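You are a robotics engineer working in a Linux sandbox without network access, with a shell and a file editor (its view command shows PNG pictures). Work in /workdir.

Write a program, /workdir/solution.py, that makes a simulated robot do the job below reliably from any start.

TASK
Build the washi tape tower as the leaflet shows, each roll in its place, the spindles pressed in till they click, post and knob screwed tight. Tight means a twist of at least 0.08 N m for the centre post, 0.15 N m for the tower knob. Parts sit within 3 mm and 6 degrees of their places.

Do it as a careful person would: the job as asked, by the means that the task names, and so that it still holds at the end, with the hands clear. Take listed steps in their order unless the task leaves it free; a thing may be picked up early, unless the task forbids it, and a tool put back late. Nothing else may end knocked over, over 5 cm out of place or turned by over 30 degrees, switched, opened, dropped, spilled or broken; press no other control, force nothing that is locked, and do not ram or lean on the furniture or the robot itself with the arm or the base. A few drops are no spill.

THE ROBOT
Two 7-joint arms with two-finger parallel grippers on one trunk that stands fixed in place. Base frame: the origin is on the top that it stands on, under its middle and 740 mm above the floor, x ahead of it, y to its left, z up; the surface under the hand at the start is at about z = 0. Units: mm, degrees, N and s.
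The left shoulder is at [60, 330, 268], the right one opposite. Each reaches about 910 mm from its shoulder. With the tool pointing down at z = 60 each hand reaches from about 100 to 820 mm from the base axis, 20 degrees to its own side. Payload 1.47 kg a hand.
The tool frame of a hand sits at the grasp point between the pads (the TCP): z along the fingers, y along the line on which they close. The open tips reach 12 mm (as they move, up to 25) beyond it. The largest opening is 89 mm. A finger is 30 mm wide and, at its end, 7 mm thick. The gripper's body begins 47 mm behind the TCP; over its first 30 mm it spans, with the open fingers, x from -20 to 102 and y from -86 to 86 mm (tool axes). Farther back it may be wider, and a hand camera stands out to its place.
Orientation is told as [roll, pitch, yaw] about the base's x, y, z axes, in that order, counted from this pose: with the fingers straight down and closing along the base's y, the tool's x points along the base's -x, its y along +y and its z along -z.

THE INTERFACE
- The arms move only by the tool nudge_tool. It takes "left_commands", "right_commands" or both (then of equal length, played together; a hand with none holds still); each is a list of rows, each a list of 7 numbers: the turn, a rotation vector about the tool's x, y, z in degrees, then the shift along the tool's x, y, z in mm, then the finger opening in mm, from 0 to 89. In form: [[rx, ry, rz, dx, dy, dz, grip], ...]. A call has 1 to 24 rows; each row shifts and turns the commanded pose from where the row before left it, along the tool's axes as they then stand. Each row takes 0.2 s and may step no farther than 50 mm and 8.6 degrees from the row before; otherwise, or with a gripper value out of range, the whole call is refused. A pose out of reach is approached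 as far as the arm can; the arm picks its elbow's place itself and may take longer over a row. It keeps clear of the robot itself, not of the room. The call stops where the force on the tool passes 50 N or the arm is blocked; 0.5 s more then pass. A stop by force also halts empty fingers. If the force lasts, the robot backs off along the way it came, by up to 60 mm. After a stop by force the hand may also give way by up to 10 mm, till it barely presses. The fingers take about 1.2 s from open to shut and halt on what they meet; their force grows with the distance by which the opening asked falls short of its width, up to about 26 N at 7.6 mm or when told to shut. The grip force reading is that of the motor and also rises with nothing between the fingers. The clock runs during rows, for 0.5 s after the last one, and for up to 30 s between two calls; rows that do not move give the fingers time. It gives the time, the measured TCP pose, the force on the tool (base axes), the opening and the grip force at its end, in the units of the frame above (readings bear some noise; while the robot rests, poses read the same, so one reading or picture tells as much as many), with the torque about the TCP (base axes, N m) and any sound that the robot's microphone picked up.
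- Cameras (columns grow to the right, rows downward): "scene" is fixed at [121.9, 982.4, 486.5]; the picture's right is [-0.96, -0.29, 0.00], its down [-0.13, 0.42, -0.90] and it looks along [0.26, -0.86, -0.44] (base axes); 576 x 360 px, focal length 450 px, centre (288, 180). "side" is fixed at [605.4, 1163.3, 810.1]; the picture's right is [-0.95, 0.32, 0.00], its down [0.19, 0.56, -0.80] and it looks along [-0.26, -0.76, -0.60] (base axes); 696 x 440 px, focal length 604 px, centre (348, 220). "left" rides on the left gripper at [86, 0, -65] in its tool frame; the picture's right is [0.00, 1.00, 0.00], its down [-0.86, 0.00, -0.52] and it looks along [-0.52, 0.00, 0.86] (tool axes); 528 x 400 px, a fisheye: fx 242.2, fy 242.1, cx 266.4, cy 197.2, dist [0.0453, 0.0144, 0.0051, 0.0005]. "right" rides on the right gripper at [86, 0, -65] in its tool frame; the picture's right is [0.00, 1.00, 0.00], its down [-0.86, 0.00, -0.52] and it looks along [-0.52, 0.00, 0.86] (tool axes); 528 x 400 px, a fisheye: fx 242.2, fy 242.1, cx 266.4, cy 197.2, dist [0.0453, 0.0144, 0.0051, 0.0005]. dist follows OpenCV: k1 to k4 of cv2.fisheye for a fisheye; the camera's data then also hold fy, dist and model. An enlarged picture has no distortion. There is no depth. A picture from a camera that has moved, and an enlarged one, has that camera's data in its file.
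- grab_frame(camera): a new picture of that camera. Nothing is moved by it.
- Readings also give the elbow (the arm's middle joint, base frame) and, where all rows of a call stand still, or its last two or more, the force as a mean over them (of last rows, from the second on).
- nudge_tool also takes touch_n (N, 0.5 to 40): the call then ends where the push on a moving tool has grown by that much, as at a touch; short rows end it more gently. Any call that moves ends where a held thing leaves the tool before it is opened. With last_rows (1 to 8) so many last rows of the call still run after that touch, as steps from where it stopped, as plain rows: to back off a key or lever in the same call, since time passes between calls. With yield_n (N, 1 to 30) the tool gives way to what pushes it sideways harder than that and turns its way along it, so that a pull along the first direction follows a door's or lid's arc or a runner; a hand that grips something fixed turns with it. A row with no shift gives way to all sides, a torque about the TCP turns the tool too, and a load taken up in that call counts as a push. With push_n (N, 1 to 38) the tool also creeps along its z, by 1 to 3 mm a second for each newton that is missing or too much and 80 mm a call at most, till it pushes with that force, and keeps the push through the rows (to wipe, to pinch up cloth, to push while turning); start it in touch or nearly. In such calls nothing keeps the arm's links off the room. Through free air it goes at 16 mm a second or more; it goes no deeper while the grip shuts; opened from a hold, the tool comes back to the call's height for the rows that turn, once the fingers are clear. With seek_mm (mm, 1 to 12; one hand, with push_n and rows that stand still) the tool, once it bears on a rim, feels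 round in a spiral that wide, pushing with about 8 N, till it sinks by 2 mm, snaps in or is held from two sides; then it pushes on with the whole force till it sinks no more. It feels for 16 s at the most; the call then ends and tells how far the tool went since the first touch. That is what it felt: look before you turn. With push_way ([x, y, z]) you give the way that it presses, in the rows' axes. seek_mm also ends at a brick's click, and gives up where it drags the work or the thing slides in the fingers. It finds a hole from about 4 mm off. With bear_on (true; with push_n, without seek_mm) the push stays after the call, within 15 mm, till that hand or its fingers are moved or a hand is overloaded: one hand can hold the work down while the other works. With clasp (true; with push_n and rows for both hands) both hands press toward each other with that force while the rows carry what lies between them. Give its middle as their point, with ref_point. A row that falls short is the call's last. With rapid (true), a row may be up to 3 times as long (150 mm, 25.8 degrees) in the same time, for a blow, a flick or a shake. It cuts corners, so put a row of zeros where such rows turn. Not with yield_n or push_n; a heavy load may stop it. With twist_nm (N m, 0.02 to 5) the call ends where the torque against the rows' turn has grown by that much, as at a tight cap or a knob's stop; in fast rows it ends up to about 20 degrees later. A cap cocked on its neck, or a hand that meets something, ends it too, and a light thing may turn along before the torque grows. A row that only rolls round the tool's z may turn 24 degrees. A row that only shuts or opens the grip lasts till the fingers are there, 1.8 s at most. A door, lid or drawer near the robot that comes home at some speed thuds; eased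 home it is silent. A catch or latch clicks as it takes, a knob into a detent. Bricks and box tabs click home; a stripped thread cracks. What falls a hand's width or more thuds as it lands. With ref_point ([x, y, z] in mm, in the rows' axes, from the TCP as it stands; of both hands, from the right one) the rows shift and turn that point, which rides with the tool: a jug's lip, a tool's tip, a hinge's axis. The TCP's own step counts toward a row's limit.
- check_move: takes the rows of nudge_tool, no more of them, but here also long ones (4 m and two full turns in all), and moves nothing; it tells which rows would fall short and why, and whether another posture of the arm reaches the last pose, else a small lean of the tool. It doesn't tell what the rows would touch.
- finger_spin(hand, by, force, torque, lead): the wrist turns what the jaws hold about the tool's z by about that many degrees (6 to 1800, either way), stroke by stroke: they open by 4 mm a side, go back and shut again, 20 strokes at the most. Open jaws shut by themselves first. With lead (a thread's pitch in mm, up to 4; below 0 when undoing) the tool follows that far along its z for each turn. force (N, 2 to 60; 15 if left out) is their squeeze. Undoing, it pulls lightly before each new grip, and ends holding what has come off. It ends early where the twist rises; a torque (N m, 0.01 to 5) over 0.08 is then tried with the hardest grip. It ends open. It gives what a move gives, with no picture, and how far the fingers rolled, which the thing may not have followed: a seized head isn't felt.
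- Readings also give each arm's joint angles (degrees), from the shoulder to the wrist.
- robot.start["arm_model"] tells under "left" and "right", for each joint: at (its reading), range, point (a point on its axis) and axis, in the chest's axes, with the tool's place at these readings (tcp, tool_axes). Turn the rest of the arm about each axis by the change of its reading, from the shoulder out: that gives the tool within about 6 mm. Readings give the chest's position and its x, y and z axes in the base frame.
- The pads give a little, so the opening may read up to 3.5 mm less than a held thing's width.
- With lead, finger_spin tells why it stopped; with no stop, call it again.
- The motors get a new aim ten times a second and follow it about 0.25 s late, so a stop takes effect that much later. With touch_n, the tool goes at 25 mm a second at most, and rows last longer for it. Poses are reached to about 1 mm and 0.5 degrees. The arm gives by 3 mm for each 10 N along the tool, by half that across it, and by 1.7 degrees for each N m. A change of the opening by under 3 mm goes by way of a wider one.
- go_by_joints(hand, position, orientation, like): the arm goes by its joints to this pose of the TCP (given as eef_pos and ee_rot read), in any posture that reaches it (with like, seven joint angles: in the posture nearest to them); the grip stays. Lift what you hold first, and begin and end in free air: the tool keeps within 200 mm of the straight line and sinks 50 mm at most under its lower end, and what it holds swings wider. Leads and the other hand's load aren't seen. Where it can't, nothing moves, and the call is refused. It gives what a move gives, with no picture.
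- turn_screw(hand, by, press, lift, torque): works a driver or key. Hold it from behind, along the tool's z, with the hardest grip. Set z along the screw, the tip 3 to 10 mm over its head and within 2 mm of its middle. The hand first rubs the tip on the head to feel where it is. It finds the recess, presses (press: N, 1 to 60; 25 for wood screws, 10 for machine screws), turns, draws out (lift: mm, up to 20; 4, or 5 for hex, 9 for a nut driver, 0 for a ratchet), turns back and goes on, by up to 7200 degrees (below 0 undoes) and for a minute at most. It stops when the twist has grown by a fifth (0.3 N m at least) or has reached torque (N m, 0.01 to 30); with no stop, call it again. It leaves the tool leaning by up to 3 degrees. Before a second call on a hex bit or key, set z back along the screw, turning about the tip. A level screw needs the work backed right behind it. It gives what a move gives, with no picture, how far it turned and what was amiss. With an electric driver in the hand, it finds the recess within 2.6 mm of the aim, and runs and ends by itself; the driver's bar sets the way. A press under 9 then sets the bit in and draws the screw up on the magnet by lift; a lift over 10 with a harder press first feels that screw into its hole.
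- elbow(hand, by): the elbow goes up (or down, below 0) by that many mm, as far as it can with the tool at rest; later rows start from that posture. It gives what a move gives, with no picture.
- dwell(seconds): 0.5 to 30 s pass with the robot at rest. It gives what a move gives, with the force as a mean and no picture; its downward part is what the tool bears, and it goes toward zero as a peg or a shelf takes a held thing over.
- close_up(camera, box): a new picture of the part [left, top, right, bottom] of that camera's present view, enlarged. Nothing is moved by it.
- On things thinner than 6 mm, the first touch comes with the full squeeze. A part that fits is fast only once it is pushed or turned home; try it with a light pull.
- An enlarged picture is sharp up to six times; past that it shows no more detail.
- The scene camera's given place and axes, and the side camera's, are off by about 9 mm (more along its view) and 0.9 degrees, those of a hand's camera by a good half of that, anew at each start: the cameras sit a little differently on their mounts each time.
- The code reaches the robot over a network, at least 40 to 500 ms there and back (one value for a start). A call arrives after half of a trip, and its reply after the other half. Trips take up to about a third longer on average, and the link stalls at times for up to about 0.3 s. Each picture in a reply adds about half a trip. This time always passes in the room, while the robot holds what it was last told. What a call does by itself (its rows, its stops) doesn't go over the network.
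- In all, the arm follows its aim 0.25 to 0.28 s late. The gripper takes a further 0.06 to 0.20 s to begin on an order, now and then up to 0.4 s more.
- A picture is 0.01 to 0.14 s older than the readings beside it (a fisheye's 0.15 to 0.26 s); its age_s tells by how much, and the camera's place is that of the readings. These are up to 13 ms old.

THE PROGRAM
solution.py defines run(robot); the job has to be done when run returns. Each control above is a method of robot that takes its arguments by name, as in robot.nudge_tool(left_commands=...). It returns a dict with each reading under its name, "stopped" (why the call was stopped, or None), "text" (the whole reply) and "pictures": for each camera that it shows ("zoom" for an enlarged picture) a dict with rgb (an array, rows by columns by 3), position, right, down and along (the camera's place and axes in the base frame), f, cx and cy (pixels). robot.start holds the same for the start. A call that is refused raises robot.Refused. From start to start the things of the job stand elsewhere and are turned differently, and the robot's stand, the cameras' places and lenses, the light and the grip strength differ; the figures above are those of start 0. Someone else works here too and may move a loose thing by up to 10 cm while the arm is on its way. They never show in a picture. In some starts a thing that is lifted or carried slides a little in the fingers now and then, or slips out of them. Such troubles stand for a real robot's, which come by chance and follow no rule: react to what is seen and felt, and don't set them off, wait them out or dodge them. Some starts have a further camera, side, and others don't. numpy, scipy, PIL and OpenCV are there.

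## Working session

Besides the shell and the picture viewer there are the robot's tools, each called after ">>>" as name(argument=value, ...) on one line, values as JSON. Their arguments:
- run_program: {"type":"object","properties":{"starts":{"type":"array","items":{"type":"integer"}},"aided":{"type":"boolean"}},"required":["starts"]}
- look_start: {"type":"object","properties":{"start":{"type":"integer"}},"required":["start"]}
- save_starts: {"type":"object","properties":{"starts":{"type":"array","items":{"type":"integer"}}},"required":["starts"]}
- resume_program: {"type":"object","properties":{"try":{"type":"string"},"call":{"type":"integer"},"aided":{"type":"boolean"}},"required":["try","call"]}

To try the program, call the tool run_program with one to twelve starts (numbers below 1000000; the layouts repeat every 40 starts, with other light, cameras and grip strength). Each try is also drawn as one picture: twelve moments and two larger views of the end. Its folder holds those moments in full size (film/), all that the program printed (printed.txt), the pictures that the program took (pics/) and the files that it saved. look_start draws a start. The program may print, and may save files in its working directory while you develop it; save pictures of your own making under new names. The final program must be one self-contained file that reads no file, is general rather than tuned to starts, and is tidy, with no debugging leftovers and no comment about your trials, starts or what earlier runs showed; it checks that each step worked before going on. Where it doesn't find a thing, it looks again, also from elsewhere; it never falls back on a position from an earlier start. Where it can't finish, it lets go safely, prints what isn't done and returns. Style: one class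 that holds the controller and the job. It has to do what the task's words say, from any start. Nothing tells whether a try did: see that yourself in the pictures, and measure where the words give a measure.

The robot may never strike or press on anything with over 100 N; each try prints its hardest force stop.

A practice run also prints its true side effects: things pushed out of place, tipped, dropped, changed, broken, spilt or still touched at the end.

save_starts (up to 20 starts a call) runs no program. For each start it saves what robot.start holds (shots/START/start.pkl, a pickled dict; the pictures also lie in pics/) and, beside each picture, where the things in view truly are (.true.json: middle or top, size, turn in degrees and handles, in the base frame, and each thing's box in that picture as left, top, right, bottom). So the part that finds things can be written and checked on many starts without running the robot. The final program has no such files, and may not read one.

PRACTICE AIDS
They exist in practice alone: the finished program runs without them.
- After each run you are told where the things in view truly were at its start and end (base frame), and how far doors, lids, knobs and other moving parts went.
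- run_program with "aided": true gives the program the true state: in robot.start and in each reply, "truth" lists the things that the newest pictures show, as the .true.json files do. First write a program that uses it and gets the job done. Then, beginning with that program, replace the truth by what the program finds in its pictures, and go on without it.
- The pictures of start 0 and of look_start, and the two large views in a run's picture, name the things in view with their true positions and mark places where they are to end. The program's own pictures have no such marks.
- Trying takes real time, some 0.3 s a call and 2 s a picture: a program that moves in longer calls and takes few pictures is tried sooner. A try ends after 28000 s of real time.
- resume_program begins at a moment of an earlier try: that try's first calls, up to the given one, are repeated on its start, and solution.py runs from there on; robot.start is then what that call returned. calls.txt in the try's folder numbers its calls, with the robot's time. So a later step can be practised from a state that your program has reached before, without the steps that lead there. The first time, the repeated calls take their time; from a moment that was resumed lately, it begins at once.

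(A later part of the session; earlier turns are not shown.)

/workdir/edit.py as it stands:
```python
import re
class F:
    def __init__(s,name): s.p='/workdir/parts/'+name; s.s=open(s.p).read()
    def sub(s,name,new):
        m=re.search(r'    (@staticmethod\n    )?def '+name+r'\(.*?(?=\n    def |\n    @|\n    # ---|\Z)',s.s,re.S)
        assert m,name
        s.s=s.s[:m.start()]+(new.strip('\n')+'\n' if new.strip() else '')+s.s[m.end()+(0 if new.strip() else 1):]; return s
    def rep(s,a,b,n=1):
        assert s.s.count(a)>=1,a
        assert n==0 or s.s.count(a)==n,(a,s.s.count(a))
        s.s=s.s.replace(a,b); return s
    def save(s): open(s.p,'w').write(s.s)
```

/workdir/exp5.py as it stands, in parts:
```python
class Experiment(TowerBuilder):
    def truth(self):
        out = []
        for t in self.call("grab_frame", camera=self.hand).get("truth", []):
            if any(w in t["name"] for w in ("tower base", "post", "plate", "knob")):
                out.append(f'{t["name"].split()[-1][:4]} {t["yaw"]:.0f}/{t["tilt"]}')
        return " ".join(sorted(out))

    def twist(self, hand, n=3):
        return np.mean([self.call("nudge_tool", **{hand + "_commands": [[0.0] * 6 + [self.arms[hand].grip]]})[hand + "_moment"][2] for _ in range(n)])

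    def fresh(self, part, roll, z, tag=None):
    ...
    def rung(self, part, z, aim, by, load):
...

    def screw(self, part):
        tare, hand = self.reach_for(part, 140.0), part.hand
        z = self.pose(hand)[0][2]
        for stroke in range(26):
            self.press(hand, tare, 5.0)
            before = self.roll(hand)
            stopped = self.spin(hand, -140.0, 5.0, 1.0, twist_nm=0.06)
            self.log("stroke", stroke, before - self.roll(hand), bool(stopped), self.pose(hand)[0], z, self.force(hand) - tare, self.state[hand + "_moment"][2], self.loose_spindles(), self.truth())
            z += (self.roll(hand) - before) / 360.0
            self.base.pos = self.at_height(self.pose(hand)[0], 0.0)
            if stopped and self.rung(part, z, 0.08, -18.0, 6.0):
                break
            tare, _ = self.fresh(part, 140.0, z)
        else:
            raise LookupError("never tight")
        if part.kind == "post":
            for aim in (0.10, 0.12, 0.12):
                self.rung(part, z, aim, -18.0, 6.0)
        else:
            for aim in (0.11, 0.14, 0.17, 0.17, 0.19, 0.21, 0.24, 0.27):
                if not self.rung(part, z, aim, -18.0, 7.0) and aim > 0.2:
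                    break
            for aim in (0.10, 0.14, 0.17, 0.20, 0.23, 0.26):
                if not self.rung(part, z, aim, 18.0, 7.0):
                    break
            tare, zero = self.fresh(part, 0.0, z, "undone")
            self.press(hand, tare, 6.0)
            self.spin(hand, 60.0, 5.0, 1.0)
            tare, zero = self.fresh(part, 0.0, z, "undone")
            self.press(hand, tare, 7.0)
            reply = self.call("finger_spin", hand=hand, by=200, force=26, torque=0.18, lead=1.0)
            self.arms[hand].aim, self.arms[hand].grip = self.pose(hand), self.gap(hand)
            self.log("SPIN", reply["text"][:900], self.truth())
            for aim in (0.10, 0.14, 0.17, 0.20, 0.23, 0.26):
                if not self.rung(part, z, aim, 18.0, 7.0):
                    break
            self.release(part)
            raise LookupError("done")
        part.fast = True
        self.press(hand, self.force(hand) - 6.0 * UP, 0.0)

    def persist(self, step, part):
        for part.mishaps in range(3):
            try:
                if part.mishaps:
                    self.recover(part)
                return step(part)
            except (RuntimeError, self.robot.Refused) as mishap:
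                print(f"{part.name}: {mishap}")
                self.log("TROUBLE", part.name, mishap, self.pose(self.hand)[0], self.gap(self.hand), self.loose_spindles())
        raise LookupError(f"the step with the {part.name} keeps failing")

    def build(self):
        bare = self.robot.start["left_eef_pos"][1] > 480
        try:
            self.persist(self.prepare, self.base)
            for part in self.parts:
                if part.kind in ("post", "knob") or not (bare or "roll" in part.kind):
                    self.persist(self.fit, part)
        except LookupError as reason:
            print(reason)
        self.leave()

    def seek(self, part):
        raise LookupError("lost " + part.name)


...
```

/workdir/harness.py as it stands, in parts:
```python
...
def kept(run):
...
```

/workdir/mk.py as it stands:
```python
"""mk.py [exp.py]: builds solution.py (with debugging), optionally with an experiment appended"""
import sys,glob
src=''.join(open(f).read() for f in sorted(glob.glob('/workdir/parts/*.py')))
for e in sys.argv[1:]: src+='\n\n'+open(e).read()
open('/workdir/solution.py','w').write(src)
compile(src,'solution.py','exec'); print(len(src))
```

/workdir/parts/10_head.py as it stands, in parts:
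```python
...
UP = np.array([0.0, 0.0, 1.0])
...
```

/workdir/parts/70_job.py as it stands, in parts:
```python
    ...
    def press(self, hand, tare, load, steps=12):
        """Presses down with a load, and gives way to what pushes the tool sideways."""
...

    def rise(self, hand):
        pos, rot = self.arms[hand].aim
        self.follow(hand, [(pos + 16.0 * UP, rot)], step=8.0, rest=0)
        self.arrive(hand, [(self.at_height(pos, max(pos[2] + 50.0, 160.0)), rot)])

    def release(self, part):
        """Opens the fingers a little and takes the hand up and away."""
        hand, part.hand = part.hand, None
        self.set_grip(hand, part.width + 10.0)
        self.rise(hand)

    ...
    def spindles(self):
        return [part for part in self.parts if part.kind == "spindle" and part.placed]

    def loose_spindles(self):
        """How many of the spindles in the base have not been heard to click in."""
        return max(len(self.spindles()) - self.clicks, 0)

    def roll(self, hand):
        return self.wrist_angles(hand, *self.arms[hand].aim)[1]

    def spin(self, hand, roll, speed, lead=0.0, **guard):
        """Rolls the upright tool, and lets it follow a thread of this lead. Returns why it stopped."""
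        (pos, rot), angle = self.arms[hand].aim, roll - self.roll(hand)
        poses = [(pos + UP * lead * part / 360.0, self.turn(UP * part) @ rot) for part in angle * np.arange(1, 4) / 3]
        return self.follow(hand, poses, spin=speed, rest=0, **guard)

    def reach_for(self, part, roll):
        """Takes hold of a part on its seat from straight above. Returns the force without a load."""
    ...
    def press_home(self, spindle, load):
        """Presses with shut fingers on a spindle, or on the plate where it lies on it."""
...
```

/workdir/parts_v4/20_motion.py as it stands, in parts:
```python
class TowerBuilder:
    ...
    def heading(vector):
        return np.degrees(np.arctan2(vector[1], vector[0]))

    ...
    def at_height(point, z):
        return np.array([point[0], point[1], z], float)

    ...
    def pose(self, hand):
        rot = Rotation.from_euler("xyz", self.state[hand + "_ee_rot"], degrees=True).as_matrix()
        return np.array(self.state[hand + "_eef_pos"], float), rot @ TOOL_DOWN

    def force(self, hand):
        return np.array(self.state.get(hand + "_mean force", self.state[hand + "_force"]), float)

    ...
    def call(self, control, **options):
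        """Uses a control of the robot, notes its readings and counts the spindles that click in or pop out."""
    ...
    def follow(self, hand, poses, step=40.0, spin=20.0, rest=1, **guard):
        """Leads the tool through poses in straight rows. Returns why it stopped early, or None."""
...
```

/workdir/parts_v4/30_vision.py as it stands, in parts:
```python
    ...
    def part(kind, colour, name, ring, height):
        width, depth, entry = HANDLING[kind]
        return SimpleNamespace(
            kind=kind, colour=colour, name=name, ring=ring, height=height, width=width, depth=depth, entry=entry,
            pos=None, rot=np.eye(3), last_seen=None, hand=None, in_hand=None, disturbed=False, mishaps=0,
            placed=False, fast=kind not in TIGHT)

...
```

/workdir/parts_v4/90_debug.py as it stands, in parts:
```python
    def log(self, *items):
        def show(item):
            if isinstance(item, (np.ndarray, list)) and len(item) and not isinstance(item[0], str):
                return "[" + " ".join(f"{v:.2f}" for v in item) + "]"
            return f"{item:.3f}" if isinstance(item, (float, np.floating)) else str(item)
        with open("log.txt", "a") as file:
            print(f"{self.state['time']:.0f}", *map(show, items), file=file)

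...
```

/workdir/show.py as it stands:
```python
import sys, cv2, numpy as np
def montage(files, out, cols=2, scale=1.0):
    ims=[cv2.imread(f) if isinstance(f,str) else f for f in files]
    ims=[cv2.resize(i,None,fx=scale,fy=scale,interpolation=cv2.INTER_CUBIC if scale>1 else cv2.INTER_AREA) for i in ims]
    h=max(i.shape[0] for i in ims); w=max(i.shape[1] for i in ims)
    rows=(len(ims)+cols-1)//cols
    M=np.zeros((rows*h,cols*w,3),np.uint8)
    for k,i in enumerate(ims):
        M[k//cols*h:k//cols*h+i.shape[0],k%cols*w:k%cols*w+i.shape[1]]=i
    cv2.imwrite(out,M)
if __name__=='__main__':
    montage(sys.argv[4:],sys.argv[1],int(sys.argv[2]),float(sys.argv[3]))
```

```bash
cd /workdir; for s in 8 10; do echo == $s; grep -h "RUNG\|SPIN\|HEARD\|TROUBLE\|seated\|contact\|SLID" runs/022_start$s/log.txt | cut -c1-300; tail -12 runs/022_start$s/log.txt; done
```

```text
== 8
179 contact 0.000 0 [0.08 0.12 8.85] 10.000
195 seated [-0.05 -0.49 4.13] 0
386 RUNG post 0.080 stopped True turned -0.400 moment -0.070 -0.077 [-0.86 0.60 0.58] dz 0.000 loose 0 base -20/0 plat 105/0 post -105/0
405 RUNG post 0.100 stopped True turned -1.500 moment -0.043 -0.056 [-0.25 0.05 -0.08] dz 0.000 loose 0 base -20/0 plat 105/0 post -106/0
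429 RUNG post 0.120 stopped True turned -6.700 moment -0.098 -0.074 [0.45 -0.55 0.03] dz -0.100 loose 0 base -20/0 plat 105/0 post -109/0
451 RUNG post 0.120 stopped True turned -7.400 moment -0.125 -0.118 [0.10 0.07 0.16] dz -0.300 loose 0 base -20/0 plat 105/0 post -110/0
565 HEARD nudge_tool snap
575 seated [-1.06 1.17 -0.28] 0
630 HEARD nudge_tool snap
636 seated [-1.27 0.48 -0.18] 0
693 HEARD nudge_tool snap
701 seated [-1.52 -0.81 0.26] 0
723 TROUBLE plate it is not in the fingers [256.90 -377.70 30.70] 0.100 0
695      press [247.50 -51.80 76.10] [-0.27 -0.85 3.82]
697      press [246.50 -52.90 76.50] [-0.49 0.02 -1.45]
698      press [246.60 -52.80 76.60] [-0.70 -0.51 -2.05]
700      press [246.60 -52.80 76.60] [-0.67 -0.28 -2.09]
701      press [246.50 -52.60 76.30] [-0.58 0.05 -0.37]
701 seated [-1.52 -0.81 0.26] 0
707   tower [291.66 -42.08 -0.11] [-1.31 -0.46 0.16] 0 -47.444 q 0.643
707 inspect spindle in the red ring [-0.16 -0.01 -0.54] q 0.562
707 plan plate right lean 15.000 heading -45.021 21.234
714 pick plate [236.24 -355.66 0.04] [0.60 -0.93 0.04] q 0.765
723 gripped 0.100 21.700 [-21.16 -0.00 37.51]
723 TROUBLE plate it is not in the fingers [256.90 -377.70 30.70] 0.100 0
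== 10
215 seated [0.34 0.42 4.48] 0
415 RUNG post 0.080 stopped True turned -1.300 moment -0.015 -0.048 [-0.52 0.40 -0.10] dz 0.000 loose 0 base -89/0 plat 121/0 post -90/0
437 RUNG post 0.100 stopped True turned -3.000 moment -0.065 -0.048 [-0.78 0.36 -0.02] dz 0.000 loose 0 base -88/0 plat 121/0 post -93/0
462 RUNG post 0.120 stopped True turned -5.400 moment -0.037 -0.037 [-1.12 0.28 0.16] dz 0.000 loose 0 base -88/0 plat 121/0 post -98/0
484 RUNG post 0.120 stopped True turned -0.900 moment 0.035 0.015 [-0.28 -0.34 0.32] dz 0.000 loose 0 base -88/0 plat 121/0 post -98/0
526 TROUBLE knob it is not in the fingers [477.80 6.10 36.30] 0.000 0
495      press [408.80 294.30 79.70] [0.51 0.12 3.10]
497      press [408.70 294.30 79.70] [0.66 0.18 3.41]
499      press [408.50 294.50 81.30] [0.72 0.10 3.06]
500      press [408.40 294.30 82.50] [0.67 -0.07 3.67]
502      press [408.40 294.30 83.80] [0.53 0.44 3.38]
504      press [408.60 293.30 85.00] [0.49 0.29 3.28]
510   tower [409.88 293.41 0.11] [1.38 -0.59 0.11] 0 3.172 q 0.701
510 inspect centre post [-0.12 -0.22 0.26] q 0.554
510 plan knob left lean 0.000 heading -45.000 21.774
517 pick knob [477.60 5.65 -0.03] [-0.78 0.21 -0.03] q 0.572
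526 gripped 0.000 21.200 [0.18 -0.00 36.30]
526 TROUBLE knob it is not in the fingers [477.80 6.10 36.30] 0.000 0
```

```bash
cd /workdir; ls runs; grep -n "SPIN" -A12 runs/022_start6/log.txt | head -40; grep -c . runs/022_start6/calls.txt; awk 'NR>=545 && NR<=600' runs/022_start6/calls.txt | cut -c1-160
```

```text
003_start0
004_start0
005_start0
006_start0
007_start0
008_start0
009_start0
010_start0
011_start0
012_start1
012_start2
012_start4
012_start6
013_start0
013_start1
013_start14
013_start19
013_start24
013_start6
013_start7
013_start9
014_start19
015_start0
015_start1
015_start14
015_start24
015_start6
015_start7
016_start0
017_start0
017_start2
017_start3
017_start4
018_start2
019_start2
019_start3
020_start1
020_start3
020_start5
020_start8
021_start1
021_start10
021_start11
021_start12
021_start6
021_start7
021_start8
021_start9
022_start10
022_start11
022_start6
022_start8
308:1233 SPIN time: 1233.0
309-left_eef_pos: [277.0, -5.9, 125.5]
310-left_ee_rot: [0.1, -0.4, 102.7]
311-left_force: [-0.7, -0.3, 0.3]
312-left_mean force: [-0.07, -0.04, 0.04]
313-left_moment: [0.01, 0.02, -0.01]
314-left_finger_gap: 41.2
315-left_grasp_force: 0.0
316-left_joint angles: [-4.1, -8.5, 61.0, 139.7, 10.4, 45.4, -28.0]
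317-left_elbow: [43.1, 283.2, 563.1]
318-right_eef_pos: [265.8, -574.4, 330.0]
319-right_ee_rot: [-0.1, -0.1, 130.2]
320-right_force: [-0.4, 1.2, -0.1]
850
545 945.2 s nudge_tool
546 946.0 s nudge_tool
547 946.8 s nudge_tool
548 947.6 s nudge_tool
549 947.7 s close_up
550 949.4 s nudge_tool
551 950.6 s nudge_tool
552 952.0 s nudge_tool
553 953.5 s nudge_tool
554 955.9 s nudge_tool
555 956.7 s nudge_tool
556 957.5 s nudge_tool
557 958.3 s nudge_tool
558 958.4 s grab_frame
559 959.3 s nudge_tool
560 960.7 s nudge_tool
561 961.9 s nudge_tool
562 963.3 s nudge_tool
563 964.1 s nudge_tool
564 964.9 s nudge_tool
565 965.8 s nudge_tool
566 966.6 s nudge_tool
567 966.7 s close_up
568 968.3 s nudge_tool
569 969.5 s nudge_tool
570 971.0 s nudge_tool
571 974.1 s nudge_tool
572 975.0 s nudge_tool
573 975.8 s nudge_tool
574 976.6 s nudge_tool
575 976.7 s grab_frame
576 977.5 s nudge_tool
577 979.0 s nudge_tool
578 980.2 s nudge_tool
579 981.6 s nudge_tool
580 982.4 s nudge_tool
581 983.2 s nudge_tool
582 984.0 s nudge_tool
583 984.8 s nudge_tool
584 984.9 s close_up
585 986.6 s nudge_tool
586 987.8 s nudge_tool
587 989.2 s nudge_tool
588 992.0 s nudge_tool
589 992.8 s nudge_tool
590 993.6 s nudge_tool
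591 994.4 s nudge_tool
592 994.5 s grab_frame
593 995.4 s nudge_tool
594 996.8 s nudge_tool
595 998.0 s nudge_tool
596 999.4 s nudge_tool
597 1000.2 s nudge_tool
598 1001.1 s nudge_tool
599 1001.9 s nudge_tool
600 1002.7 s nudge_tool
```

```bash
cd /workdir; cat > t12.py <<'E'
from harness import *
K=[k for k in kept('022_start6') if k['tag'].startswith('rung')]
ims=[]
for k in K[:12]:
    im=(255*(k['views'][0].rgb[...,::-1]/255.)**0.6).astype(np.uint8).copy(); cv2.putText(im,k['tag'],(5,20),0,.7,(255,255,255),2); ims.append(cv2.resize(im,(440,440)))
cv2.imwrite('v/a.png',np.vstack([np.hstack(ims[i:i+4]) for i in (0,4,8)]))
E
python3 t12.py
```

```text
(no output)
```

View /workdir/v/a.png

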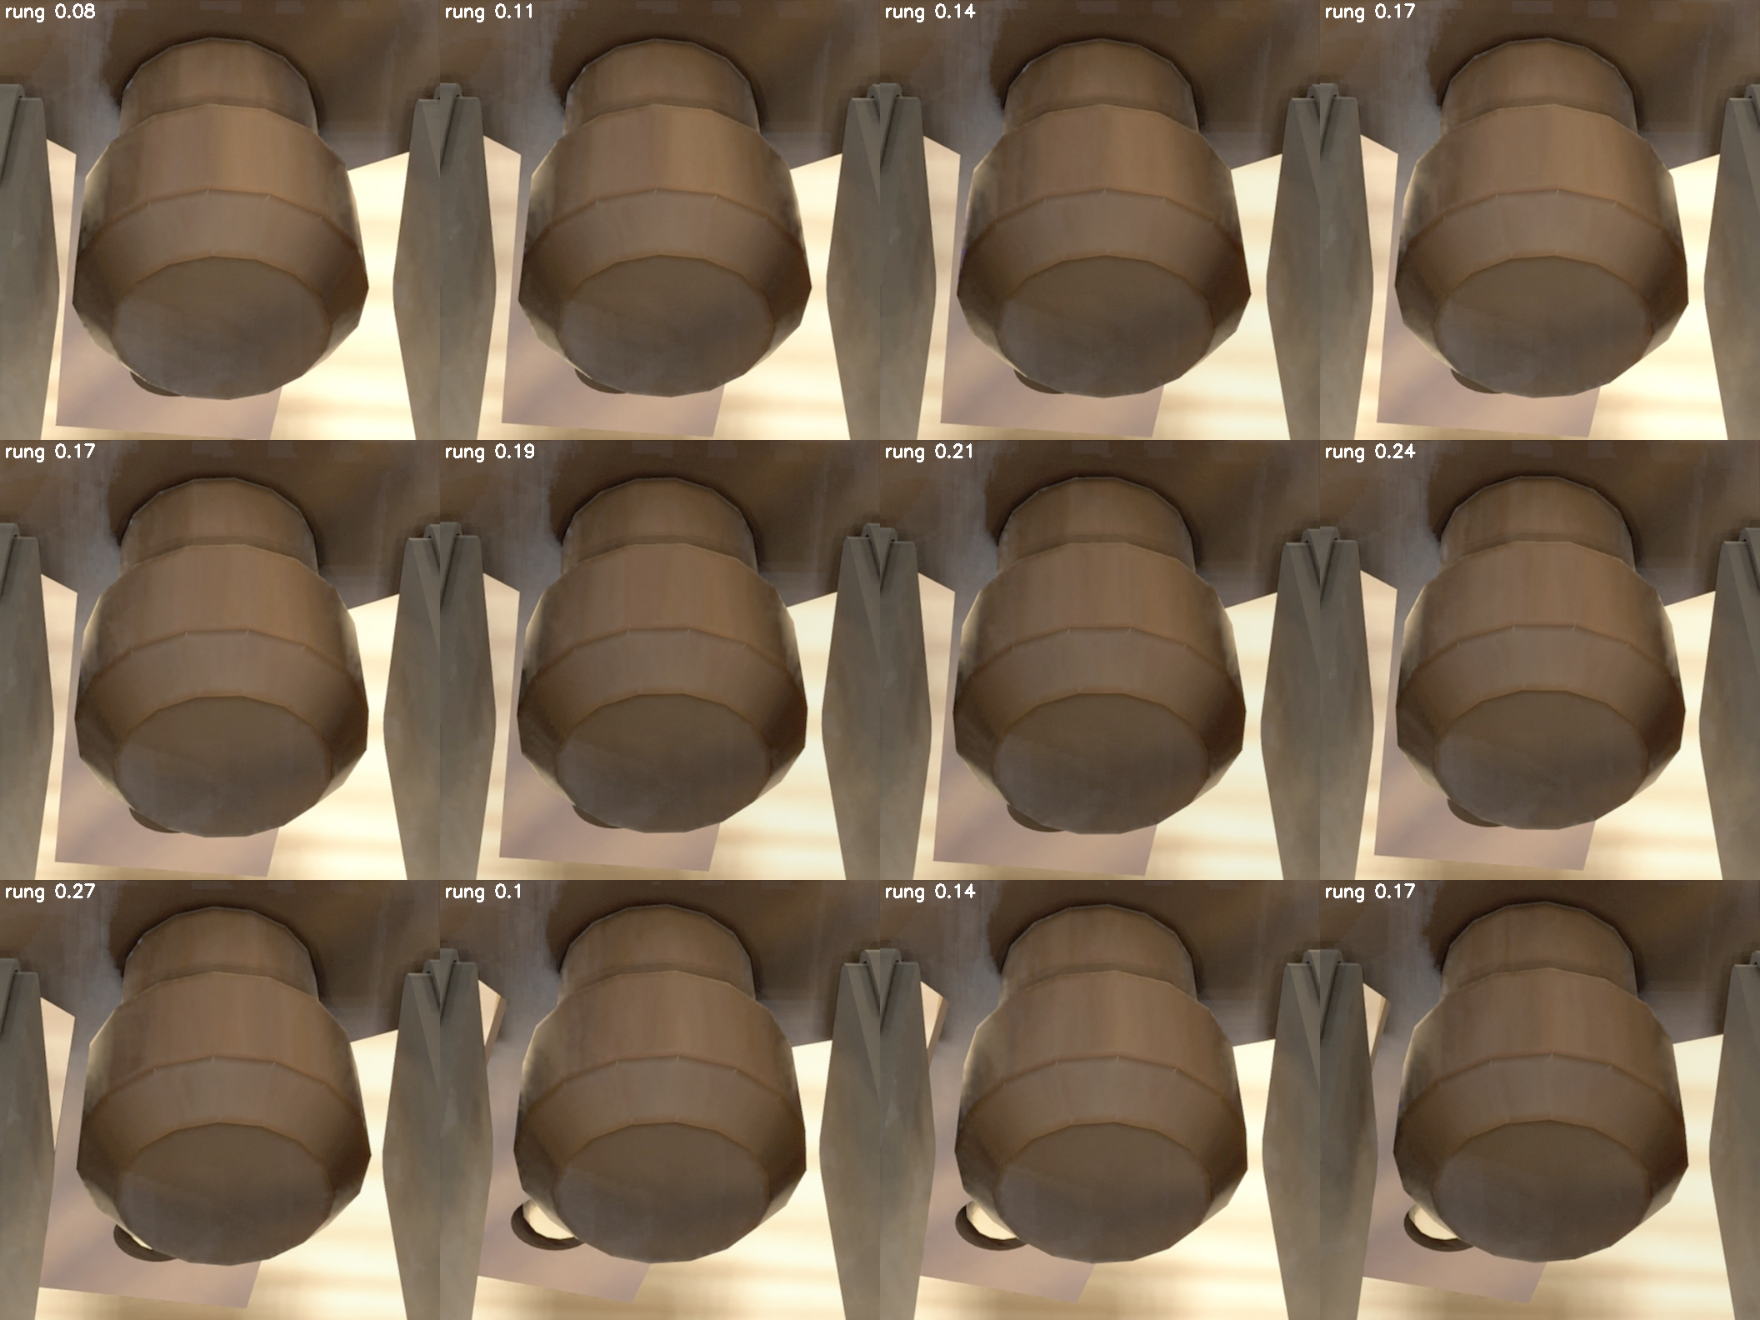

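```bash
cd /workdir; for s in 6 8 10 11 12; do echo == $s; grep -h "post target" runs/021_start$s/log.txt; grep -h "TIGHT post" runs/021_start$s/log.txt | tail -1 | cut -c1-200;  grep -h "TIGHT knob\|HEARD" runs/021_start$s/log.txt | sed -n 4,24p | sed 's/spin [-0-9]*\///g' | cut -c1-200; done
```

```text
== 6
98 post target 0.250
485 TIGHT post 21 twist 0.051 [-0.59 2.02 10.28] [286.60 -8.30 70.60] loose 0 base -10/0 plat -24/0 post -101/0
1040 TIGHT knob 0 twist 0.017 [-2.93 2.16 7.36] [290.00 -7.80 124.20] loose 0 base -32/0 plat -32/0 post -122/0 0 0
1048 TIGHT knob 1 twist 0.017 [-1.58 1.52 8.74] [290.10 -7.70 124.10] loose 0 base -32/0 plat -32/0 post -122/0 0 0
1054 TIGHT knob 2 twist 0.022 [-2.02 1.17 8.60] [290.10 -7.80 124.10] loose 0 base -32/0 plat -32/0 post -122/0 0 0
1060 TIGHT knob 3 twist 0.025 [-2.48 1.42 11.19] [290.20 -7.80 124.20] loose 0 base -32/0 plat -32/0 post -122/0 0 0
1067 TIGHT knob 4 twist 0.025 [0.29 -0.06 7.87] [290.10 -7.70 124.20] loose 0 base -32/0 plat -32/0 post -122/0 0 0
1094 TIGHT knob 0 twist 0.069 [-2.31 2.31 8.70] [290.00 -7.30 125.50] loose 0 base -32/0 plat -32/0 post -122/0 0 0
1100 TIGHT knob 1 twist 0.055 [-2.53 1.44 8.60] [290.20 -7.50 125.40] loose 0 base -32/0 plat -32/0 post -122/0 0 0
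1107 TIGHT knob 2 twist 0.075 [-2.54 1.71 8.04] [290.30 -7.50 125.30] loose 0 base -32/0 plat -32/0 post -122/0 0 0
1113 TIGHT knob 3 twist 0.061 [-1.44 0.84 6.12] [290.30 -7.50 125.10] loose 0 base -32/0 plat -33/0 post -122/0 0 0
1122 TIGHT knob 4 twist 0.059 [-2.78 2.96 11.28] [290.60 -8.00 125.00] loose 0 base -32/0 plat -33/0 post -122/0 0 0
1128 TIGHT knob 5 twist 0.061 [-2.08 1.93 7.99] [290.60 -8.30 124.90] loose 0 base -32/0 plat -33/0 post -123/0 0 0
1134 TIGHT knob 6 twist 0.065 [0.18 0.57 6.97] [290.50 -8.30 124.70] loose 0 base -32/0 plat -33/0 post -123/0 0 0
1142 TIGHT knob 7 twist 0.081 [-1.02 1.20 9.81] [290.60 -8.50 124.60] loose 0 base -33/0 plat -33/0 post -123/0 0 0
1149 TIGHT knob 8 twist 0.085 [-0.81 1.58 9.45] [290.60 -8.50 124.40] loose 0 base -33/0 plat -33/0 post -123/0 0 0
1155 TIGHT knob 9 twist 0.087 [-2.13 0.44 9.79] [290.70 -8.50 124.20] loose 0 base -33/0 plat -33/0 post -123/0 0 0
1162 TIGHT knob 10 twist 0.111 [-0.73 -0.21 7.45] [290.70 -8.40 124.10] loose 0 base -33/0 plat -33/0 post -123/0 0 0
1164 HEARD nudge_tool pop
1170 TIGHT knob 11 twist 0.105 [-1.51 0.49 9.75] [290.80 -8.40 123.40] loose 1 base -33/0 plat -33/0 post -123/0 0 0
1176 TIGHT knob 12 twist 0.131 [-2.01 0.74 9.90] [290.80 -8.40 123.30] loose 1 base -33/0 plat -33/0 post -123/0 0 0
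1182 TIGHT knob 13 twist 0.121 [-1.99 1.05 9.57] [291.00 -8.20 123.10] loose 1 base -33/0 plat -34/0 post -123/0 0 0
1189 TIGHT knob 14 twist 0.107 [-1.13 1.56 9.88] [291.00 -8.70 123.10] loose 1 base -33/0 plat -34/0 post -123/0 0 0
== 8
118 post target 0.100
434 TIGHT post 5 twist 0.101 [-1.16 0.76 8.52] [296.20 -41.20 73.30] loose 0 base -15/0 plat 105/0 post -100/0
1075 TIGHT knob 0 twist -0.029 [-3.60 2.21 7.31] [292.50 -38.30 123.80] loose 0 base -35/0 plat -155/0 post -120/0 0 0
1087 TIGHT knob 1 twist 0.017 [-1.33 2.52 7.03] [292.40 -38.40 123.90] loose 0 base -35/0 plat -155/0 post -121/0 0 0
1097 TIGHT knob 2 twist 0.011 [-0.73 2.28 10.83] [292.40 -38.70 123.60] loose 0 base -35/0 plat -155/0 post -121/0 0 0
1105 TIGHT knob 3 twist 0.019 [-0.59 0.23 7.57] [292.40 -38.60 123.10] loose 0 base -35/0 plat -155/0 post -121/0 0 0
1118 TIGHT knob 4 twist 0.015 [0.26 -0.16 8.82] [292.40 -38.60 122.90] loose 0 base -35/0 plat -155/0 post -121/0 0 0
1149 TIGHT knob 0 twist 0.022 [-1.42 1.27 9.82] [292.80 -39.00 125.10] loose 0 base -33/0 plat -153/0 post -119/0 0 0
1158 TIGHT knob 1 twist 0.036 [-1.41 1.56 9.68] [292.90 -39.00 125.00] loose 0 base -33/0 plat -153/0 post -119/0 0 0
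1166 TIGHT knob 2 twist 0.040 [-0.79 2.71 9.69] [292.80 -39.20 124.90] loose 0 base -33/0 plat -153/0 post -119/0 0 0
1174 TIGHT knob 3 twist 0.048 [-0.12 1.22 7.49] [292.80 -39.20 124.70] loose 0 base -33/0 plat -154/0 post -119/0 0 0
1184 TIGHT knob 4 twist 0.048 [1.25 0.76 8.34] [292.60 -39.30 124.60] loose 0 base -33/0 plat -154/0 post -119/0 0 0
1192 TIGHT knob 5 twist 0.052 [-0.62 -0.01 6.86] [292.70 -39.40 124.30] loose 0 base -33/0 plat -154/0 post -119/0 0 0
1202 TIGHT knob 6 twist 0.058 [-1.29 0.52 8.98] [292.70 -39.40 123.80] loose 0 base -33/0 plat -154/0 post -119/0 0 0
1210 TIGHT knob 7 twist 0.040 [0.37 -0.51 7.52] [292.60 -39.20 123.50] loose 0 base -33/0 plat -154/0 post -119/0 0 0
1219 TIGHT knob 8 twist 0.002 [-0.34 0.43 11.17] [292.70 -39.40 122.90] loose 0 base -33/0 plat -154/0 post -120/0 0 0
1227 TIGHT knob 9 twist 0.040 [-0.30 -1.89 7.61] [292.80 -39.10 122.70] loose 0 base -33/0 plat -154/0 post -120/0 0 0
1239 TIGHT knob 10 twist 0.060 [-1.34 1.19 9.55] [292.90 -39.30 122.40] loose 0 base -33/0 plat -154/0 post -120/0 0 0
1241 HEARD nudge_tool pop, pop, pop
1247 TIGHT knob 11 twist 0.054 [0.00 -0.43 8.39] [292.60 -39.20 122.60] loose 3 base -33/0 plat -155/0 post -121/0 0 0
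1255 TIGHT knob 12 twist 0.054 [0.89 0.08 8.39] [292.40 -39.20 122.50] loose 3 base -34/0 plat -156/0 post -121/0 0 0
1263 TIGHT knob 13 twist 0.052 [-0.63 2.41 9.90] [292.10 -39.50 122.40] loose 3 base -35/0 plat -157/0 post -122/0 0 0
1272 TIGHT knob 14 twist 0.068 [-1.21 0.50 9.00] [292.20 -39.50 121.80] loose 3 base -35/0 plat -157/0 post -122/0 0 0
== 10
132 post target 0.100
467 TIGHT post 4 twist 0.102 [-1.70 -1.32 7.74] [404.90 294.40 72.20] loose 0 base -96/0 plat 121/0 post -108/0
1039 TIGHT knob 0 twist 0.027 [-3.29 0.03 8.90] [402.80 287.90 126.00] loose 0 base -121/0 plat 120/0 post -133/0 0 0
1048 TIGHT knob 1 twist 0.042 [-3.49 0.91 9.27] [403.00 287.90 126.00] loose 0 base -121/0 plat 120/0 post -133/0 0 0
1058 TIGHT knob 2 twist 0.026 [-3.03 -1.09 8.60] [403.20 288.00 125.90] loose 0 base -121/0 plat 120/0 post -133/0 0 0
1066 TIGHT knob 3 twist 0.047 [-3.13 -1.62 8.52] [403.30 288.20 125.80] loose 0 base -121/0 plat 120/0 post -133/0 0 0
1076 TIGHT knob 4 twist 0.045 [-0.47 0.24 7.54] [403.30 288.10 125.70] loose 0 base -121/0 plat 120/0 post -133/0 0 0
1086 TIGHT knob 5 twist 0.042 [-1.30 -0.21 10.04] [403.20 288.20 125.40] loose 0 base -121/0 plat 120/0 post -133/0 0 0
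1095 TIGHT knob 6 twist 0.051 [-0.59 -0.21 7.46] [403.30 288.20 125.30] loose 0 base -121/0 plat 119/0 post -133/0 0 0
1106 TIGHT knob 7 twist 0.056 [-1.55 -0.34 9.68] [403.40 288.20 125.10] loose 0 base -121/0 plat 119/0 post -133/0 0 0
1115 TIGHT knob 8 twist 0.056 [-1.48 -0.30 9.72] [403.50 288.20 124.90] loose 0 base -121/0 plat 119/0 post -133/0 0 0
1124 TIGHT knob 9 twist 0.068 [-1.89 0.08 10.10] [403.70 288.30 124.80] loose 0 base -121/0 plat 119/0 post -133/0 0 0
1133 TIGHT knob 10 twist 0.072 [-1.93 -0.34 10.31] [403.80 288.30 124.70] loose 0 base -121/0 plat 119/0 post -133/0 0 0
1135 HEARD nudge_tool pop, pop
1142 TIGHT knob 11 twist 0.076 [-0.70 -0.58 6.70] [403.90 288.30 124.50] loose 2 base -121/0 plat 118/0 post -134/0 0 0
1146 HEARD nudge_tool pop
1153 TIGHT knob 12 twist 0.090 [-1.21 -0.33 9.94] [403.90 288.30 124.40] loose 3 base -122/0 plat 117/0 post -136/0 0 0
1162 TIGHT knob 13 twist 0.070 [-2.45 -0.23 9.55] [404.00 288.40 124.10] loose 3 base -122/0 plat 116/0 post -136/0 0 0
1171 TIGHT knob 14 twist 0.080 [-2.69 1.12 10.20] [404.20 288.30 123.80] loose 3 base -123/0 plat 116/0 post -136/0 0 0
1347 HEARD nudge_tool snap
1394 HEARD nudge_tool snap
1462 HEARD nudge_tool snap
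1531 TIGHT knob 0 twist 0.009 [-3.62 0.69 10.55] [404.90 286.30 125.30] loose 0 base -89/0 plat 151/0 post -99/0 0 0
== 11
98 post target 0.100
374 TIGHT post 7 twist 0.105 [-1.93 1.83 9.08] [423.30 46.60 73.10] loose 0 base -78/0 plat 174/0 post -85/0
917 TIGHT knob 0 twist 0.036 [-1.26 -0.15 7.37] [422.20 47.40 125.00] loose 0 base -83/0 plat 157/0 post -89/0 0 0
924 TIGHT knob 1 twist 0.030 [-1.08 1.09 9.49] [422.20 47.30 124.90] loose 0 base -83/0 plat 157/0 post -89/0 0 0
930 TIGHT knob 2 twist 0.054 [-1.33 0.86 9.71] [422.30 47.30 124.90] loose 0 base -83/0 plat 157/0 post -89/0 0 0
936 TIGHT knob 3 twist 0.040 [-2.56 0.84 9.85] [422.40 47.20 124.90] loose 0 base -83/0 plat 157/0 post -89/0 0 0
942 TIGHT knob 4 twist 0.054 [-2.27 1.06 9.92] [422.40 47.20 124.90] loose 0 base -83/0 plat 157/0 post -90/0 0 0
948 TIGHT knob 5 twist 0.070 [-2.10 0.91 9.51] [422.60 47.20 124.70] loose 0 base -83/0 plat 156/0 post -90/0 0 0
954 TIGHT knob 6 twist 0.072 [-1.94 1.34 9.62] [422.70 47.20 124.70] loose 0 base -83/0 plat 156/0 post -90/0 0 0
960 TIGHT knob 7 twist 0.064 [-0.69 1.51 9.35] [422.70 47.20 124.60] loose 0 base -83/0 plat 156/0 post -90/0 0 0
967 TIGHT knob 8 twist 0.070 [-0.74 1.10 9.08] [422.70 47.00 124.40] loose 0 base -83/0 plat 156/0 post -90/0 0 0
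973 TIGHT knob 9 twist 0.072 [-0.76 1.10 9.10] [422.70 46.90 124.10] loose 0 base -83/0 plat 156/0 post -90/0 0 0
974 HEARD nudge_tool pop
979 TIGHT knob 10 twist 0.074 [0.54 0.38 6.10] [422.70 47.00 123.90] loose 1 base -83/0 plat 156/0 post -90/0 0 0
981 HEARD nudge_tool pop
986 TIGHT knob 11 twist 0.060 [-0.58 -0.78 8.59] [422.50 46.90 123.70] loose 2 base -83/0 plat 156/0 post -90/0 0 0
992 TIGHT knob 12 twist 0.064 [-0.84 -1.00 8.54] [422.60 46.90 123.40] loose 2 base -83/0 plat 156/0 post -90/0 0 0
998 TIGHT knob 13 twist 0.058 [-2.11 0.66 9.23] [422.80 46.60 123.00] loose 2 base -83/0 plat 156/0 post -90/0 0 0
1095 HEARD nudge_tool pop
1124 HEARD nudge_tool snap
1142 HEARD nudge_tool snap
1161 HEARD nudge_tool snap
1225 TIGHT knob 0 twist 0.018 [-0.48 1.55 9.06] [422.00 48.40 125.90] loose 0 base -83/0 plat 158/0 post -87/0 0 0
== 12
104 post target 0.100
450 TIGHT post 9 twist 0.106 [-1.67 -1.41 9.80] [409.50 287.10 71.20] loose 0 base 179/0 plat 100/0 post -57/0
976 TIGHT knob 0 twist 0.017 [-2.94 0.44 8.95] [412.40 286.20 125.00] loose 0 base 146/0 plat 146/0 post -90/0 0 0
982 TIGHT knob 1 twist 0.027 [-2.86 0.30 8.34] [412.50 286.10 124.90] loose 0 base 146/0 plat 146/0 post -90/0 0 0
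989 TIGHT knob 2 twist 0.020 [-2.58 -1.97 8.27] [412.70 286.20 124.70] loose 0 base 146/0 plat 146/0 post -90/0 0 0
996 TIGHT knob 3 twist 0.029 [-2.61 -1.95 8.61] [412.70 286.30 124.60] loose 0 base 146/0 plat 146/0 post -90/0 0 0
1003 TIGHT knob 4 twist 0.031 [-2.52 -1.43 8.40] [412.60 286.40 124.60] loose 0 base 146/0 plat 146/0 post -90/0 0 0
1009 TIGHT knob 5 twist 0.045 [-1.73 -1.22 8.46] [412.60 286.40 124.50] loose 0 base 146/0 plat 146/0 post -90/0 0 0
1016 TIGHT knob 6 twist 0.033 [-2.07 -1.91 8.24] [412.70 286.40 124.40] loose 0 base 146/0 plat 146/0 post -90/0 0 0
1023 TIGHT knob 7 twist 0.031 [-1.21 -2.27 6.26] [412.70 286.50 124.30] loose 0 base 146/0 plat 146/0 post -90/0 0 0
1031 TIGHT knob 8 twist 0.062 [-4.13 -0.10 10.82] [413.20 286.40 124.10] loose 0 base 146/0 plat 146/0 post -90/0 0 0
1038 TIGHT knob 9 twist 0.055 [-0.81 -0.62 9.24] [413.10 286.40 123.90] loose 0 base 146/0 plat 145/0 post -90/0 0 0
1045 TIGHT knob 10 twist 0.067 [-1.36 1.48 9.67] [413.10 286.30 123.80] loose 0 base 146/0 plat 145/0 post -90/0 0 0
1047 HEARD nudge_tool pop, pop, pop
1052 TIGHT knob 11 twist 0.057 [0.21 -0.58 6.33] [413.10 286.30 123.70] loose 3 base 145/0 plat 144/0 post -91/0 0 0
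1060 TIGHT knob 12 twist 0.074 [-1.29 0.76 9.65] [413.30 286.20 123.30] loose 3 base 145/0 plat 144/0 post -91/0 0 0
1062 HEARD nudge_tool snap
1062 HEARD nudge_tool pop
1067 TIGHT knob 13 twist 0.072 [-0.85 -0.92 8.96] [413.30 286.50 123.10] loose 3 base 145/0 plat 144/0 post -92/0 0 0
1074 TIGHT knob 14 twist 0.088 [-0.57 0.10 9.21] [413.10 286.70 123.00] loose 3 base 145/0 plat 144/0 post -92/0 0 0
1228 HEARD nudge_tool snap
1294 HEARD nudge_tool snap
1338 HEARD nudge_tool snap
```

```bash
cd /workdir; cat > e1.py <<'E'
from edit import F
F('70_job.py').sub('rise','''
    def rise(self, hand):
        pos, rot = self.arms[hand].aim
        self.follow(hand, [(pos + 16.0 * UP, rot)], step=8.0, rest=0)
        self.follow(hand, [(self.at_height(pos, max(pos[2] + 50.0, 160.0)), rot)])
''').save()
s=open('exp5.py').read()
a=s.index('    def screw(self'); b=s.index('    def persist(')
s=s[:a]+'''    def screw(self, part):
        tare, hand = self.reach_for(part, 140.0), part.hand
        z = self.pose(hand)[0][2]
        for stroke in range(14):
            self.press(hand, tare, 5.0)
            before = self.roll(hand)
            stopped = self.spin(hand, -140.0, 5.0 if stroke >= (5 if part.kind == "post" else 7) else 12.0, 1.0, twist_nm=0.06)
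            self.log("stroke", stroke, before - self.roll(hand), bool(stopped), self.pose(hand)[0], z, self.force(hand) - tare, self.state[hand + "_moment"][2], self.loose_spindles(), self.truth())
            z += (self.roll(hand) - before) / 360.0
            self.base.pos = self.at_height(self.pose(hand)[0], 0.0)
            if stopped and self.rung(part, z, 0.08, -18.0, 6.0):
                break
            tare, _ = self.fresh(part, 140.0, z)
        else:
            raise LookupError("never tight")
        if part.kind == "post":
            self.rung(part, z, 0.13, -18.0, 6.0)
            part.fast = True
            return
        speed = {232: 0.03, 131: 0.06, 495: 0.12, 485: 0.06}.get(int(self.robot.start["left_eef_pos"][1]), 0.06)
        self.log("speed", speed)
        twists, total = [], 0.0
        while total < 60.0 and (len(twists) < 5 or np.mean(twists[-5:]) < 0.21):
            tare, zero = self.fresh(part, 60.0, z, f"rung {total:.0f}")
            for step in range(int(10.0 / (24 * speed))):
                if abs((self.force(hand) - tare)[2] - 6.0) > 2.5:
                    self.press(hand, tare, 6.0, 6)
                self.spin(hand, self.roll(hand) - 23.9 * speed, speed)
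                total += 23.9 * speed
                twists.append(self.state[hand + "_moment"][2] - zero)
                self.log("SLOW", total, self.heading(self.pose(hand)[1][:, 0]), "twist", twists[-1], self.force(hand) - tare, self.pose(hand)[0][2], self.loose_spindles())
            self.log("STATIC", self.twist(hand, 4) - zero, self.twist(hand, 4) - zero, self.truth())
        self.fresh(part, 60.0, z, "rung end")
        self.release(part)
        self.call("dwell", seconds=15)
        self.log("END", self.loose_spindles(), self.truth())
        for load in (9.0, 16.0):
            for spindle in self.spindles():
                if self.loose_spindles():
                    self.press_home(spindle, load)
                    self.log("pressed", load, self.loose_spindles(), self.truth())
        raise LookupError("done")

'''+s[b:]
s=s.replace('bare = self.robot.start["left_eef_pos"][1] > 480','bare = False').replace('''    def seek(self, part):
        raise LookupError("lost " + part.name)
''','')
open('exp6.py','w').write(s)
E
PYTHONPATH=. python3 e1.py; python3 mk.py exp6.py
```

```text
88383
```

>>> run_program(starts=[6,8,10,11], aided=true)

```text
start 6: the program ran to its end; ended at 1628 s after 834 calls; force stops 0; side effects: none; picture: runs/023_start6/film.png
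truly, at the start (base frame, mm): tape tower base middle [284.0, -8.0, 13.0], turned -9.0 degrees; three-armed plate middle [203.0, -221.0, 5.0], turned -24.0 degrees; maple washi roll middle [383.0, 138.0, 8.0], turned 18.0 degrees; striped washi roll middle [113.0, 414.0, 8.0], turned -86.0 degrees; daisy washi roll middle [341.0, 344.0, 8.0], turned -131.0 degrees; spotted washi roll middle [299.0, 421.0, 8.0], turned -119.0 degrees; fern washi roll middle [267.0, 250.0, 8.0], turned -80.0 degrees; striped washi roll middle [426.0, 376.0, 8.0], turned -79.0 degrees; starry washi roll middle [283.0, 146.0, 8.0], turned 101.0 degrees; spotted washi roll middle [152.0, 48.0, 8.0], turned -76.0 degrees; maple washi roll middle [198.0, 345.0, 15.0], turned 90.0 degrees; fern washi roll middle [263.0, 328.0, 8.0], turned 59.0 degrees; starry washi roll middle [338.0, 260.0, 8.0], turned -53.0 degrees; centre post middle [416.0, -85.0, 46.0], turned -90.0 degrees; tape spindle middle [86.0, 31.0, 41.0], turned 148.0 degrees; tape spindle middle [346.0, -192.0, 41.0], turned -108.0 degrees
truly, at the end (base frame, mm): tape tower base middle [299.0, -9.0, 13.0], turned -45.0 degrees; three-armed plate middle [305.0, -3.0, 86.0], turned -46.0 degrees; maple washi roll middle [383.0, 138.0, 8.0], turned 18.0 degrees; striped washi roll middle [113.0, 414.0, 8.0], turned -86.0 degrees; daisy washi roll middle [341.0, 344.0, 8.0], turned -131.0 degrees; spotted washi roll middle [299.0, 421.0, 8.0], turned -119.0 degrees; fern washi roll middle [267.0, 250.0, 8.0], turned -80.0 degrees; striped washi roll middle [426.0, 376.0, 8.0], turned -79.0 degrees; starry washi roll middle [283.0, 146.0, 8.0], turned 101.0 degrees; spotted washi roll middle [152.0, 48.0, 8.0], turned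 -76.0 degrees; maple washi roll middle [198.0, 345.0, 15.0], turned 90.0 degrees; fern washi roll middle [263.0, 328.0, 8.0], turned 59.0 degrees; starry washi roll middle [338.0, 260.0, 8.0], turned -53.0 degrees; centre post middle [299.0, -9.0, 57.0], turned -128.0 degrees; tape spindle middle [254.0, 4.0, 47.0], turned -62.0 degrees; tape spindle middle [331.0, 24.0, 47.0], turned -9.0 degrees
done

start 8: the program ran to its end; ended at 558 s after 258 calls; force stops 0; side effects: none; picture: runs/023_start8/film.png
truly, at the start (base frame, mm): tape tower base middle [295.0, -43.0, 13.0], turned 0.0 degrees; three-armed plate middle [227.0, -358.0, 5.0], turned 105.0 degrees; maple washi roll middle [216.0, 293.0, 8.0], turned 141.0 degrees; striped washi roll middle [73.0, 208.0, 8.0], turned 38.0 degrees; daisy washi roll middle [304.0, 96.0, 8.0], turned 138.0 degrees; spotted washi roll middle [447.0, 128.0, 8.0], turned 3.0 degrees; fern washi roll middle [447.0, 199.0, 8.0], turned -176.0 degrees; striped washi roll middle [102.0, 90.0, 8.0], turned -176.0 degrees; starry washi roll middle [203.0, 210.0, 8.0], turned -115.0 degrees; spotted washi roll middle [523.0, 308.0, 8.0], turned -89.0 degrees; maple washi roll middle [358.0, 207.0, 15.0], turned -64.0 degrees; fern washi roll middle [137.0, 18.0, 8.0], turned -109.0 degrees; starry washi roll middle [284.0, 215.0, 8.0], turned 25.0 degrees; centre post middle [340.0, -206.0, 46.0], turned -100.0 degrees; tape spindle middle [204.0, 144.0, 41.0], turned 27.0 degrees; tape spindle middle [245.0, -198.0, 41.0], turned 89.0 degrees
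truly, at the end (base frame, mm): tape tower base middle [295.0, -43.0, 13.0], turned 0.0 degrees; three-armed plate middle [227.0, -358.0, 5.0], turned 105.0 degrees; maple washi roll middle [216.0, 293.0, 8.0], turned 141.0 degrees; striped washi roll middle [73.0, 208.0, 8.0], turned 38.0 degrees; daisy washi roll middle [304.0, 96.0, 8.0], turned 138.0 degrees; spotted washi roll middle [447.0, 128.0, 8.0], turned 3.0 degrees; fern washi roll middle [447.0, 199.0, 8.0], turned -176.0 degrees; striped washi roll middle [102.0, 90.0, 8.0], turned -176.0 degrees; starry washi roll middle [203.0, 210.0, 8.0], turned -115.0 degrees; spotted washi roll middle [523.0, 308.0, 8.0], turned -89.0 degrees; maple washi roll middle [358.0, 207.0, 15.0], turned -64.0 degrees; fern washi roll middle [137.0, 18.0, 8.0], turned -109.0 degrees; starry washi roll middle [284.0, 215.0, 8.0], turned 25.0 degrees; centre post middle [319.0, -85.0, 23.0], turned -151.0 degrees; tape spindle middle [204.0, 144.0, 41.0], turned 27.0 degrees; tape spindle middle [245.0, -198.0, 41.0], turned 89.0 degrees
centre post: it is not seen on the tower
the centre post is not to be seen anywhere

start 10: the program ran to its end; ended at 1462 s after 758 calls; force stops 0; side effects: none; picture: runs/023_start10/film.png
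truly, at the start (base frame, mm): tape tower base middle [408.0, 294.0, 13.0], turned -88.0 degrees; three-armed plate middle [193.0, 153.0, 5.0], turned 121.0 degrees; maple washi roll middle [314.0, 448.0, 8.0], turned 170.0 degrees; striped washi roll middle [377.0, 625.0, 8.0], turned -29.0 degrees; daisy washi roll middle [224.0, 625.0, 8.0], turned 66.0 degrees; spotted washi roll middle [166.0, 515.0, 8.0], turned -63.0 degrees; fern washi roll middle [465.0, 451.0, 8.0], turned -96.0 degrees; striped washi roll middle [445.0, 630.0, 8.0], turned 90.0 degrees; starry washi roll middle [576.0, 630.0, 8.0], turned 38.0 degrees; spotted washi roll middle [333.0, 548.0, 8.0], turned -64.0 degrees; maple washi roll middle [83.0, 614.0, 15.0], turned 47.0 degrees; fern washi roll middle [395.0, 451.0, 8.0], turned -9.0 degrees; starry washi roll middle [233.0, 280.0, 8.0], turned 124.0 degrees; centre post middle [351.0, 112.0, 46.0], turned -123.0 degrees; tape spindle middle [283.0, 369.0, 41.0], turned 112.0 degrees; tape spindle middle [167.0, 429.0, 41.0], turned -156.0 degrees
truly, at the end (base frame, mm): tape tower base middle [419.0, 285.0, 13.0], turned -118.0 degrees; three-armed plate middle [411.0, 281.0, 86.0], turned 121.0 degrees; maple washi roll middle [314.0, 448.0, 8.0], turned 170.0 degrees; striped washi roll middle [377.0, 625.0, 8.0], turned -29.0 degrees; daisy washi roll middle [224.0, 625.0, 8.0], turned 66.0 degrees; spotted washi roll middle [166.0, 515.0, 8.0], turned -63.0 degrees; fern washi roll middle [465.0, 451.0, 8.0], turned -96.0 degrees; striped washi roll middle [445.0, 630.0, 8.0], turned 90.0 degrees; starry washi roll middle [576.0, 630.0, 8.0], turned 38.0 degrees; spotted washi roll middle [333.0, 548.0, 8.0], turned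 -64.0 degrees; maple washi roll middle [83.0, 614.0, 15.0], turned 47.0 degrees; fern washi roll middle [395.0, 451.0, 8.0], turned -9.0 degrees; starry washi roll middle [233.0, 280.0, 8.0], turned 124.0 degrees; centre post middle [419.0, 285.0, 57.0], turned -129.0 degrees; tape spindle middle [380.0, 261.0, 47.0], turned -50.0 degrees; tape spindle middle [459.0, 264.0, 48.0], turned -35.0 degrees
done

start 11: the program ran to its end; ended at 209 s after 104 calls; force stops 0; side effects: none; picture: runs/023_start11/film.png
truly, at the start (base frame, mm): tape tower base middle [429.0, 50.0, 13.0], turned -78.0 degrees; three-armed plate middle [310.0, -273.0, 5.0], turned 174.0 degrees; maple washi roll middle [333.0, 383.0, 8.0], turned -74.0 degrees; striped washi roll middle [288.0, 191.0, 8.0], turned -46.0 degrees; daisy washi roll middle [452.0, 417.0, 8.0], turned 75.0 degrees; spotted washi roll middle [476.0, 222.0, 8.0], turned -100.0 degrees; fern washi roll middle [230.0, 374.0, 8.0], turned 123.0 degrees; striped washi roll middle [376.0, 224.0, 8.0], turned 120.0 degrees; starry washi roll middle [447.0, 319.0, 8.0], turned -153.0 degrees; spotted washi roll middle [268.0, 104.0, 8.0], turned -151.0 degrees; maple washi roll middle [379.0, 318.0, 15.0], turned 81.0 degrees; fern washi roll middle [149.0, 8.0, 8.0], turned -44.0 degrees; starry washi roll middle [174.0, 274.0, 8.0], turned 162.0 degrees; centre post middle [406.0, -88.0, 46.0], turned -93.0 degrees; tape spindle middle [259.0, -71.0, 41.0], turned 27.0 degrees; tape spindle middle [477.0, -232.0, 41.0], turned -136.0 degrees
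truly, at the end (base frame, mm): tape tower base middle [429.0, 50.0, 13.0], turned -78.0 degrees; three-armed plate middle [310.0, -273.0, 5.0], turned 174.0 degrees; maple washi roll middle [333.0, 383.0, 8.0], turned -74.0 degrees; striped washi roll middle [288.0, 191.0, 8.0], turned -46.0 degrees; daisy washi roll middle [452.0, 417.0, 8.0], turned 75.0 degrees; spotted washi roll middle [476.0, 222.0, 8.0], turned -100.0 degrees; fern washi roll middle [230.0, 374.0, 8.0], turned 123.0 degrees; striped washi roll middle [376.0, 224.0, 8.0], turned 120.0 degrees; starry washi roll middle [447.0, 319.0, 8.0], turned -153.0 degrees; spotted washi roll middle [268.0, 104.0, 8.0], turned -151.0 degrees; maple washi roll middle [379.0, 318.0, 15.0], turned 81.0 degrees; fern washi roll middle [149.0, 8.0, 8.0], turned -44.0 degrees; starry washi roll middle [174.0, 274.0, 8.0], turned 162.0 degrees; centre post middle [440.0, -224.0, 8.0], turned 115.0 degrees; tape spindle middle [259.0, -71.0, 41.0], turned 27.0 degrees; tape spindle middle [478.0, -232.0, 41.0], turned -136.0 degrees
centre post: the left arm was stopped: stopped in row 7 (left hand): the held thing left the tool; the commanded pose is now the measured one
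centre post: no hand gets at it
centre post: no hand gets at it
the step with the centre post keeps failing
```

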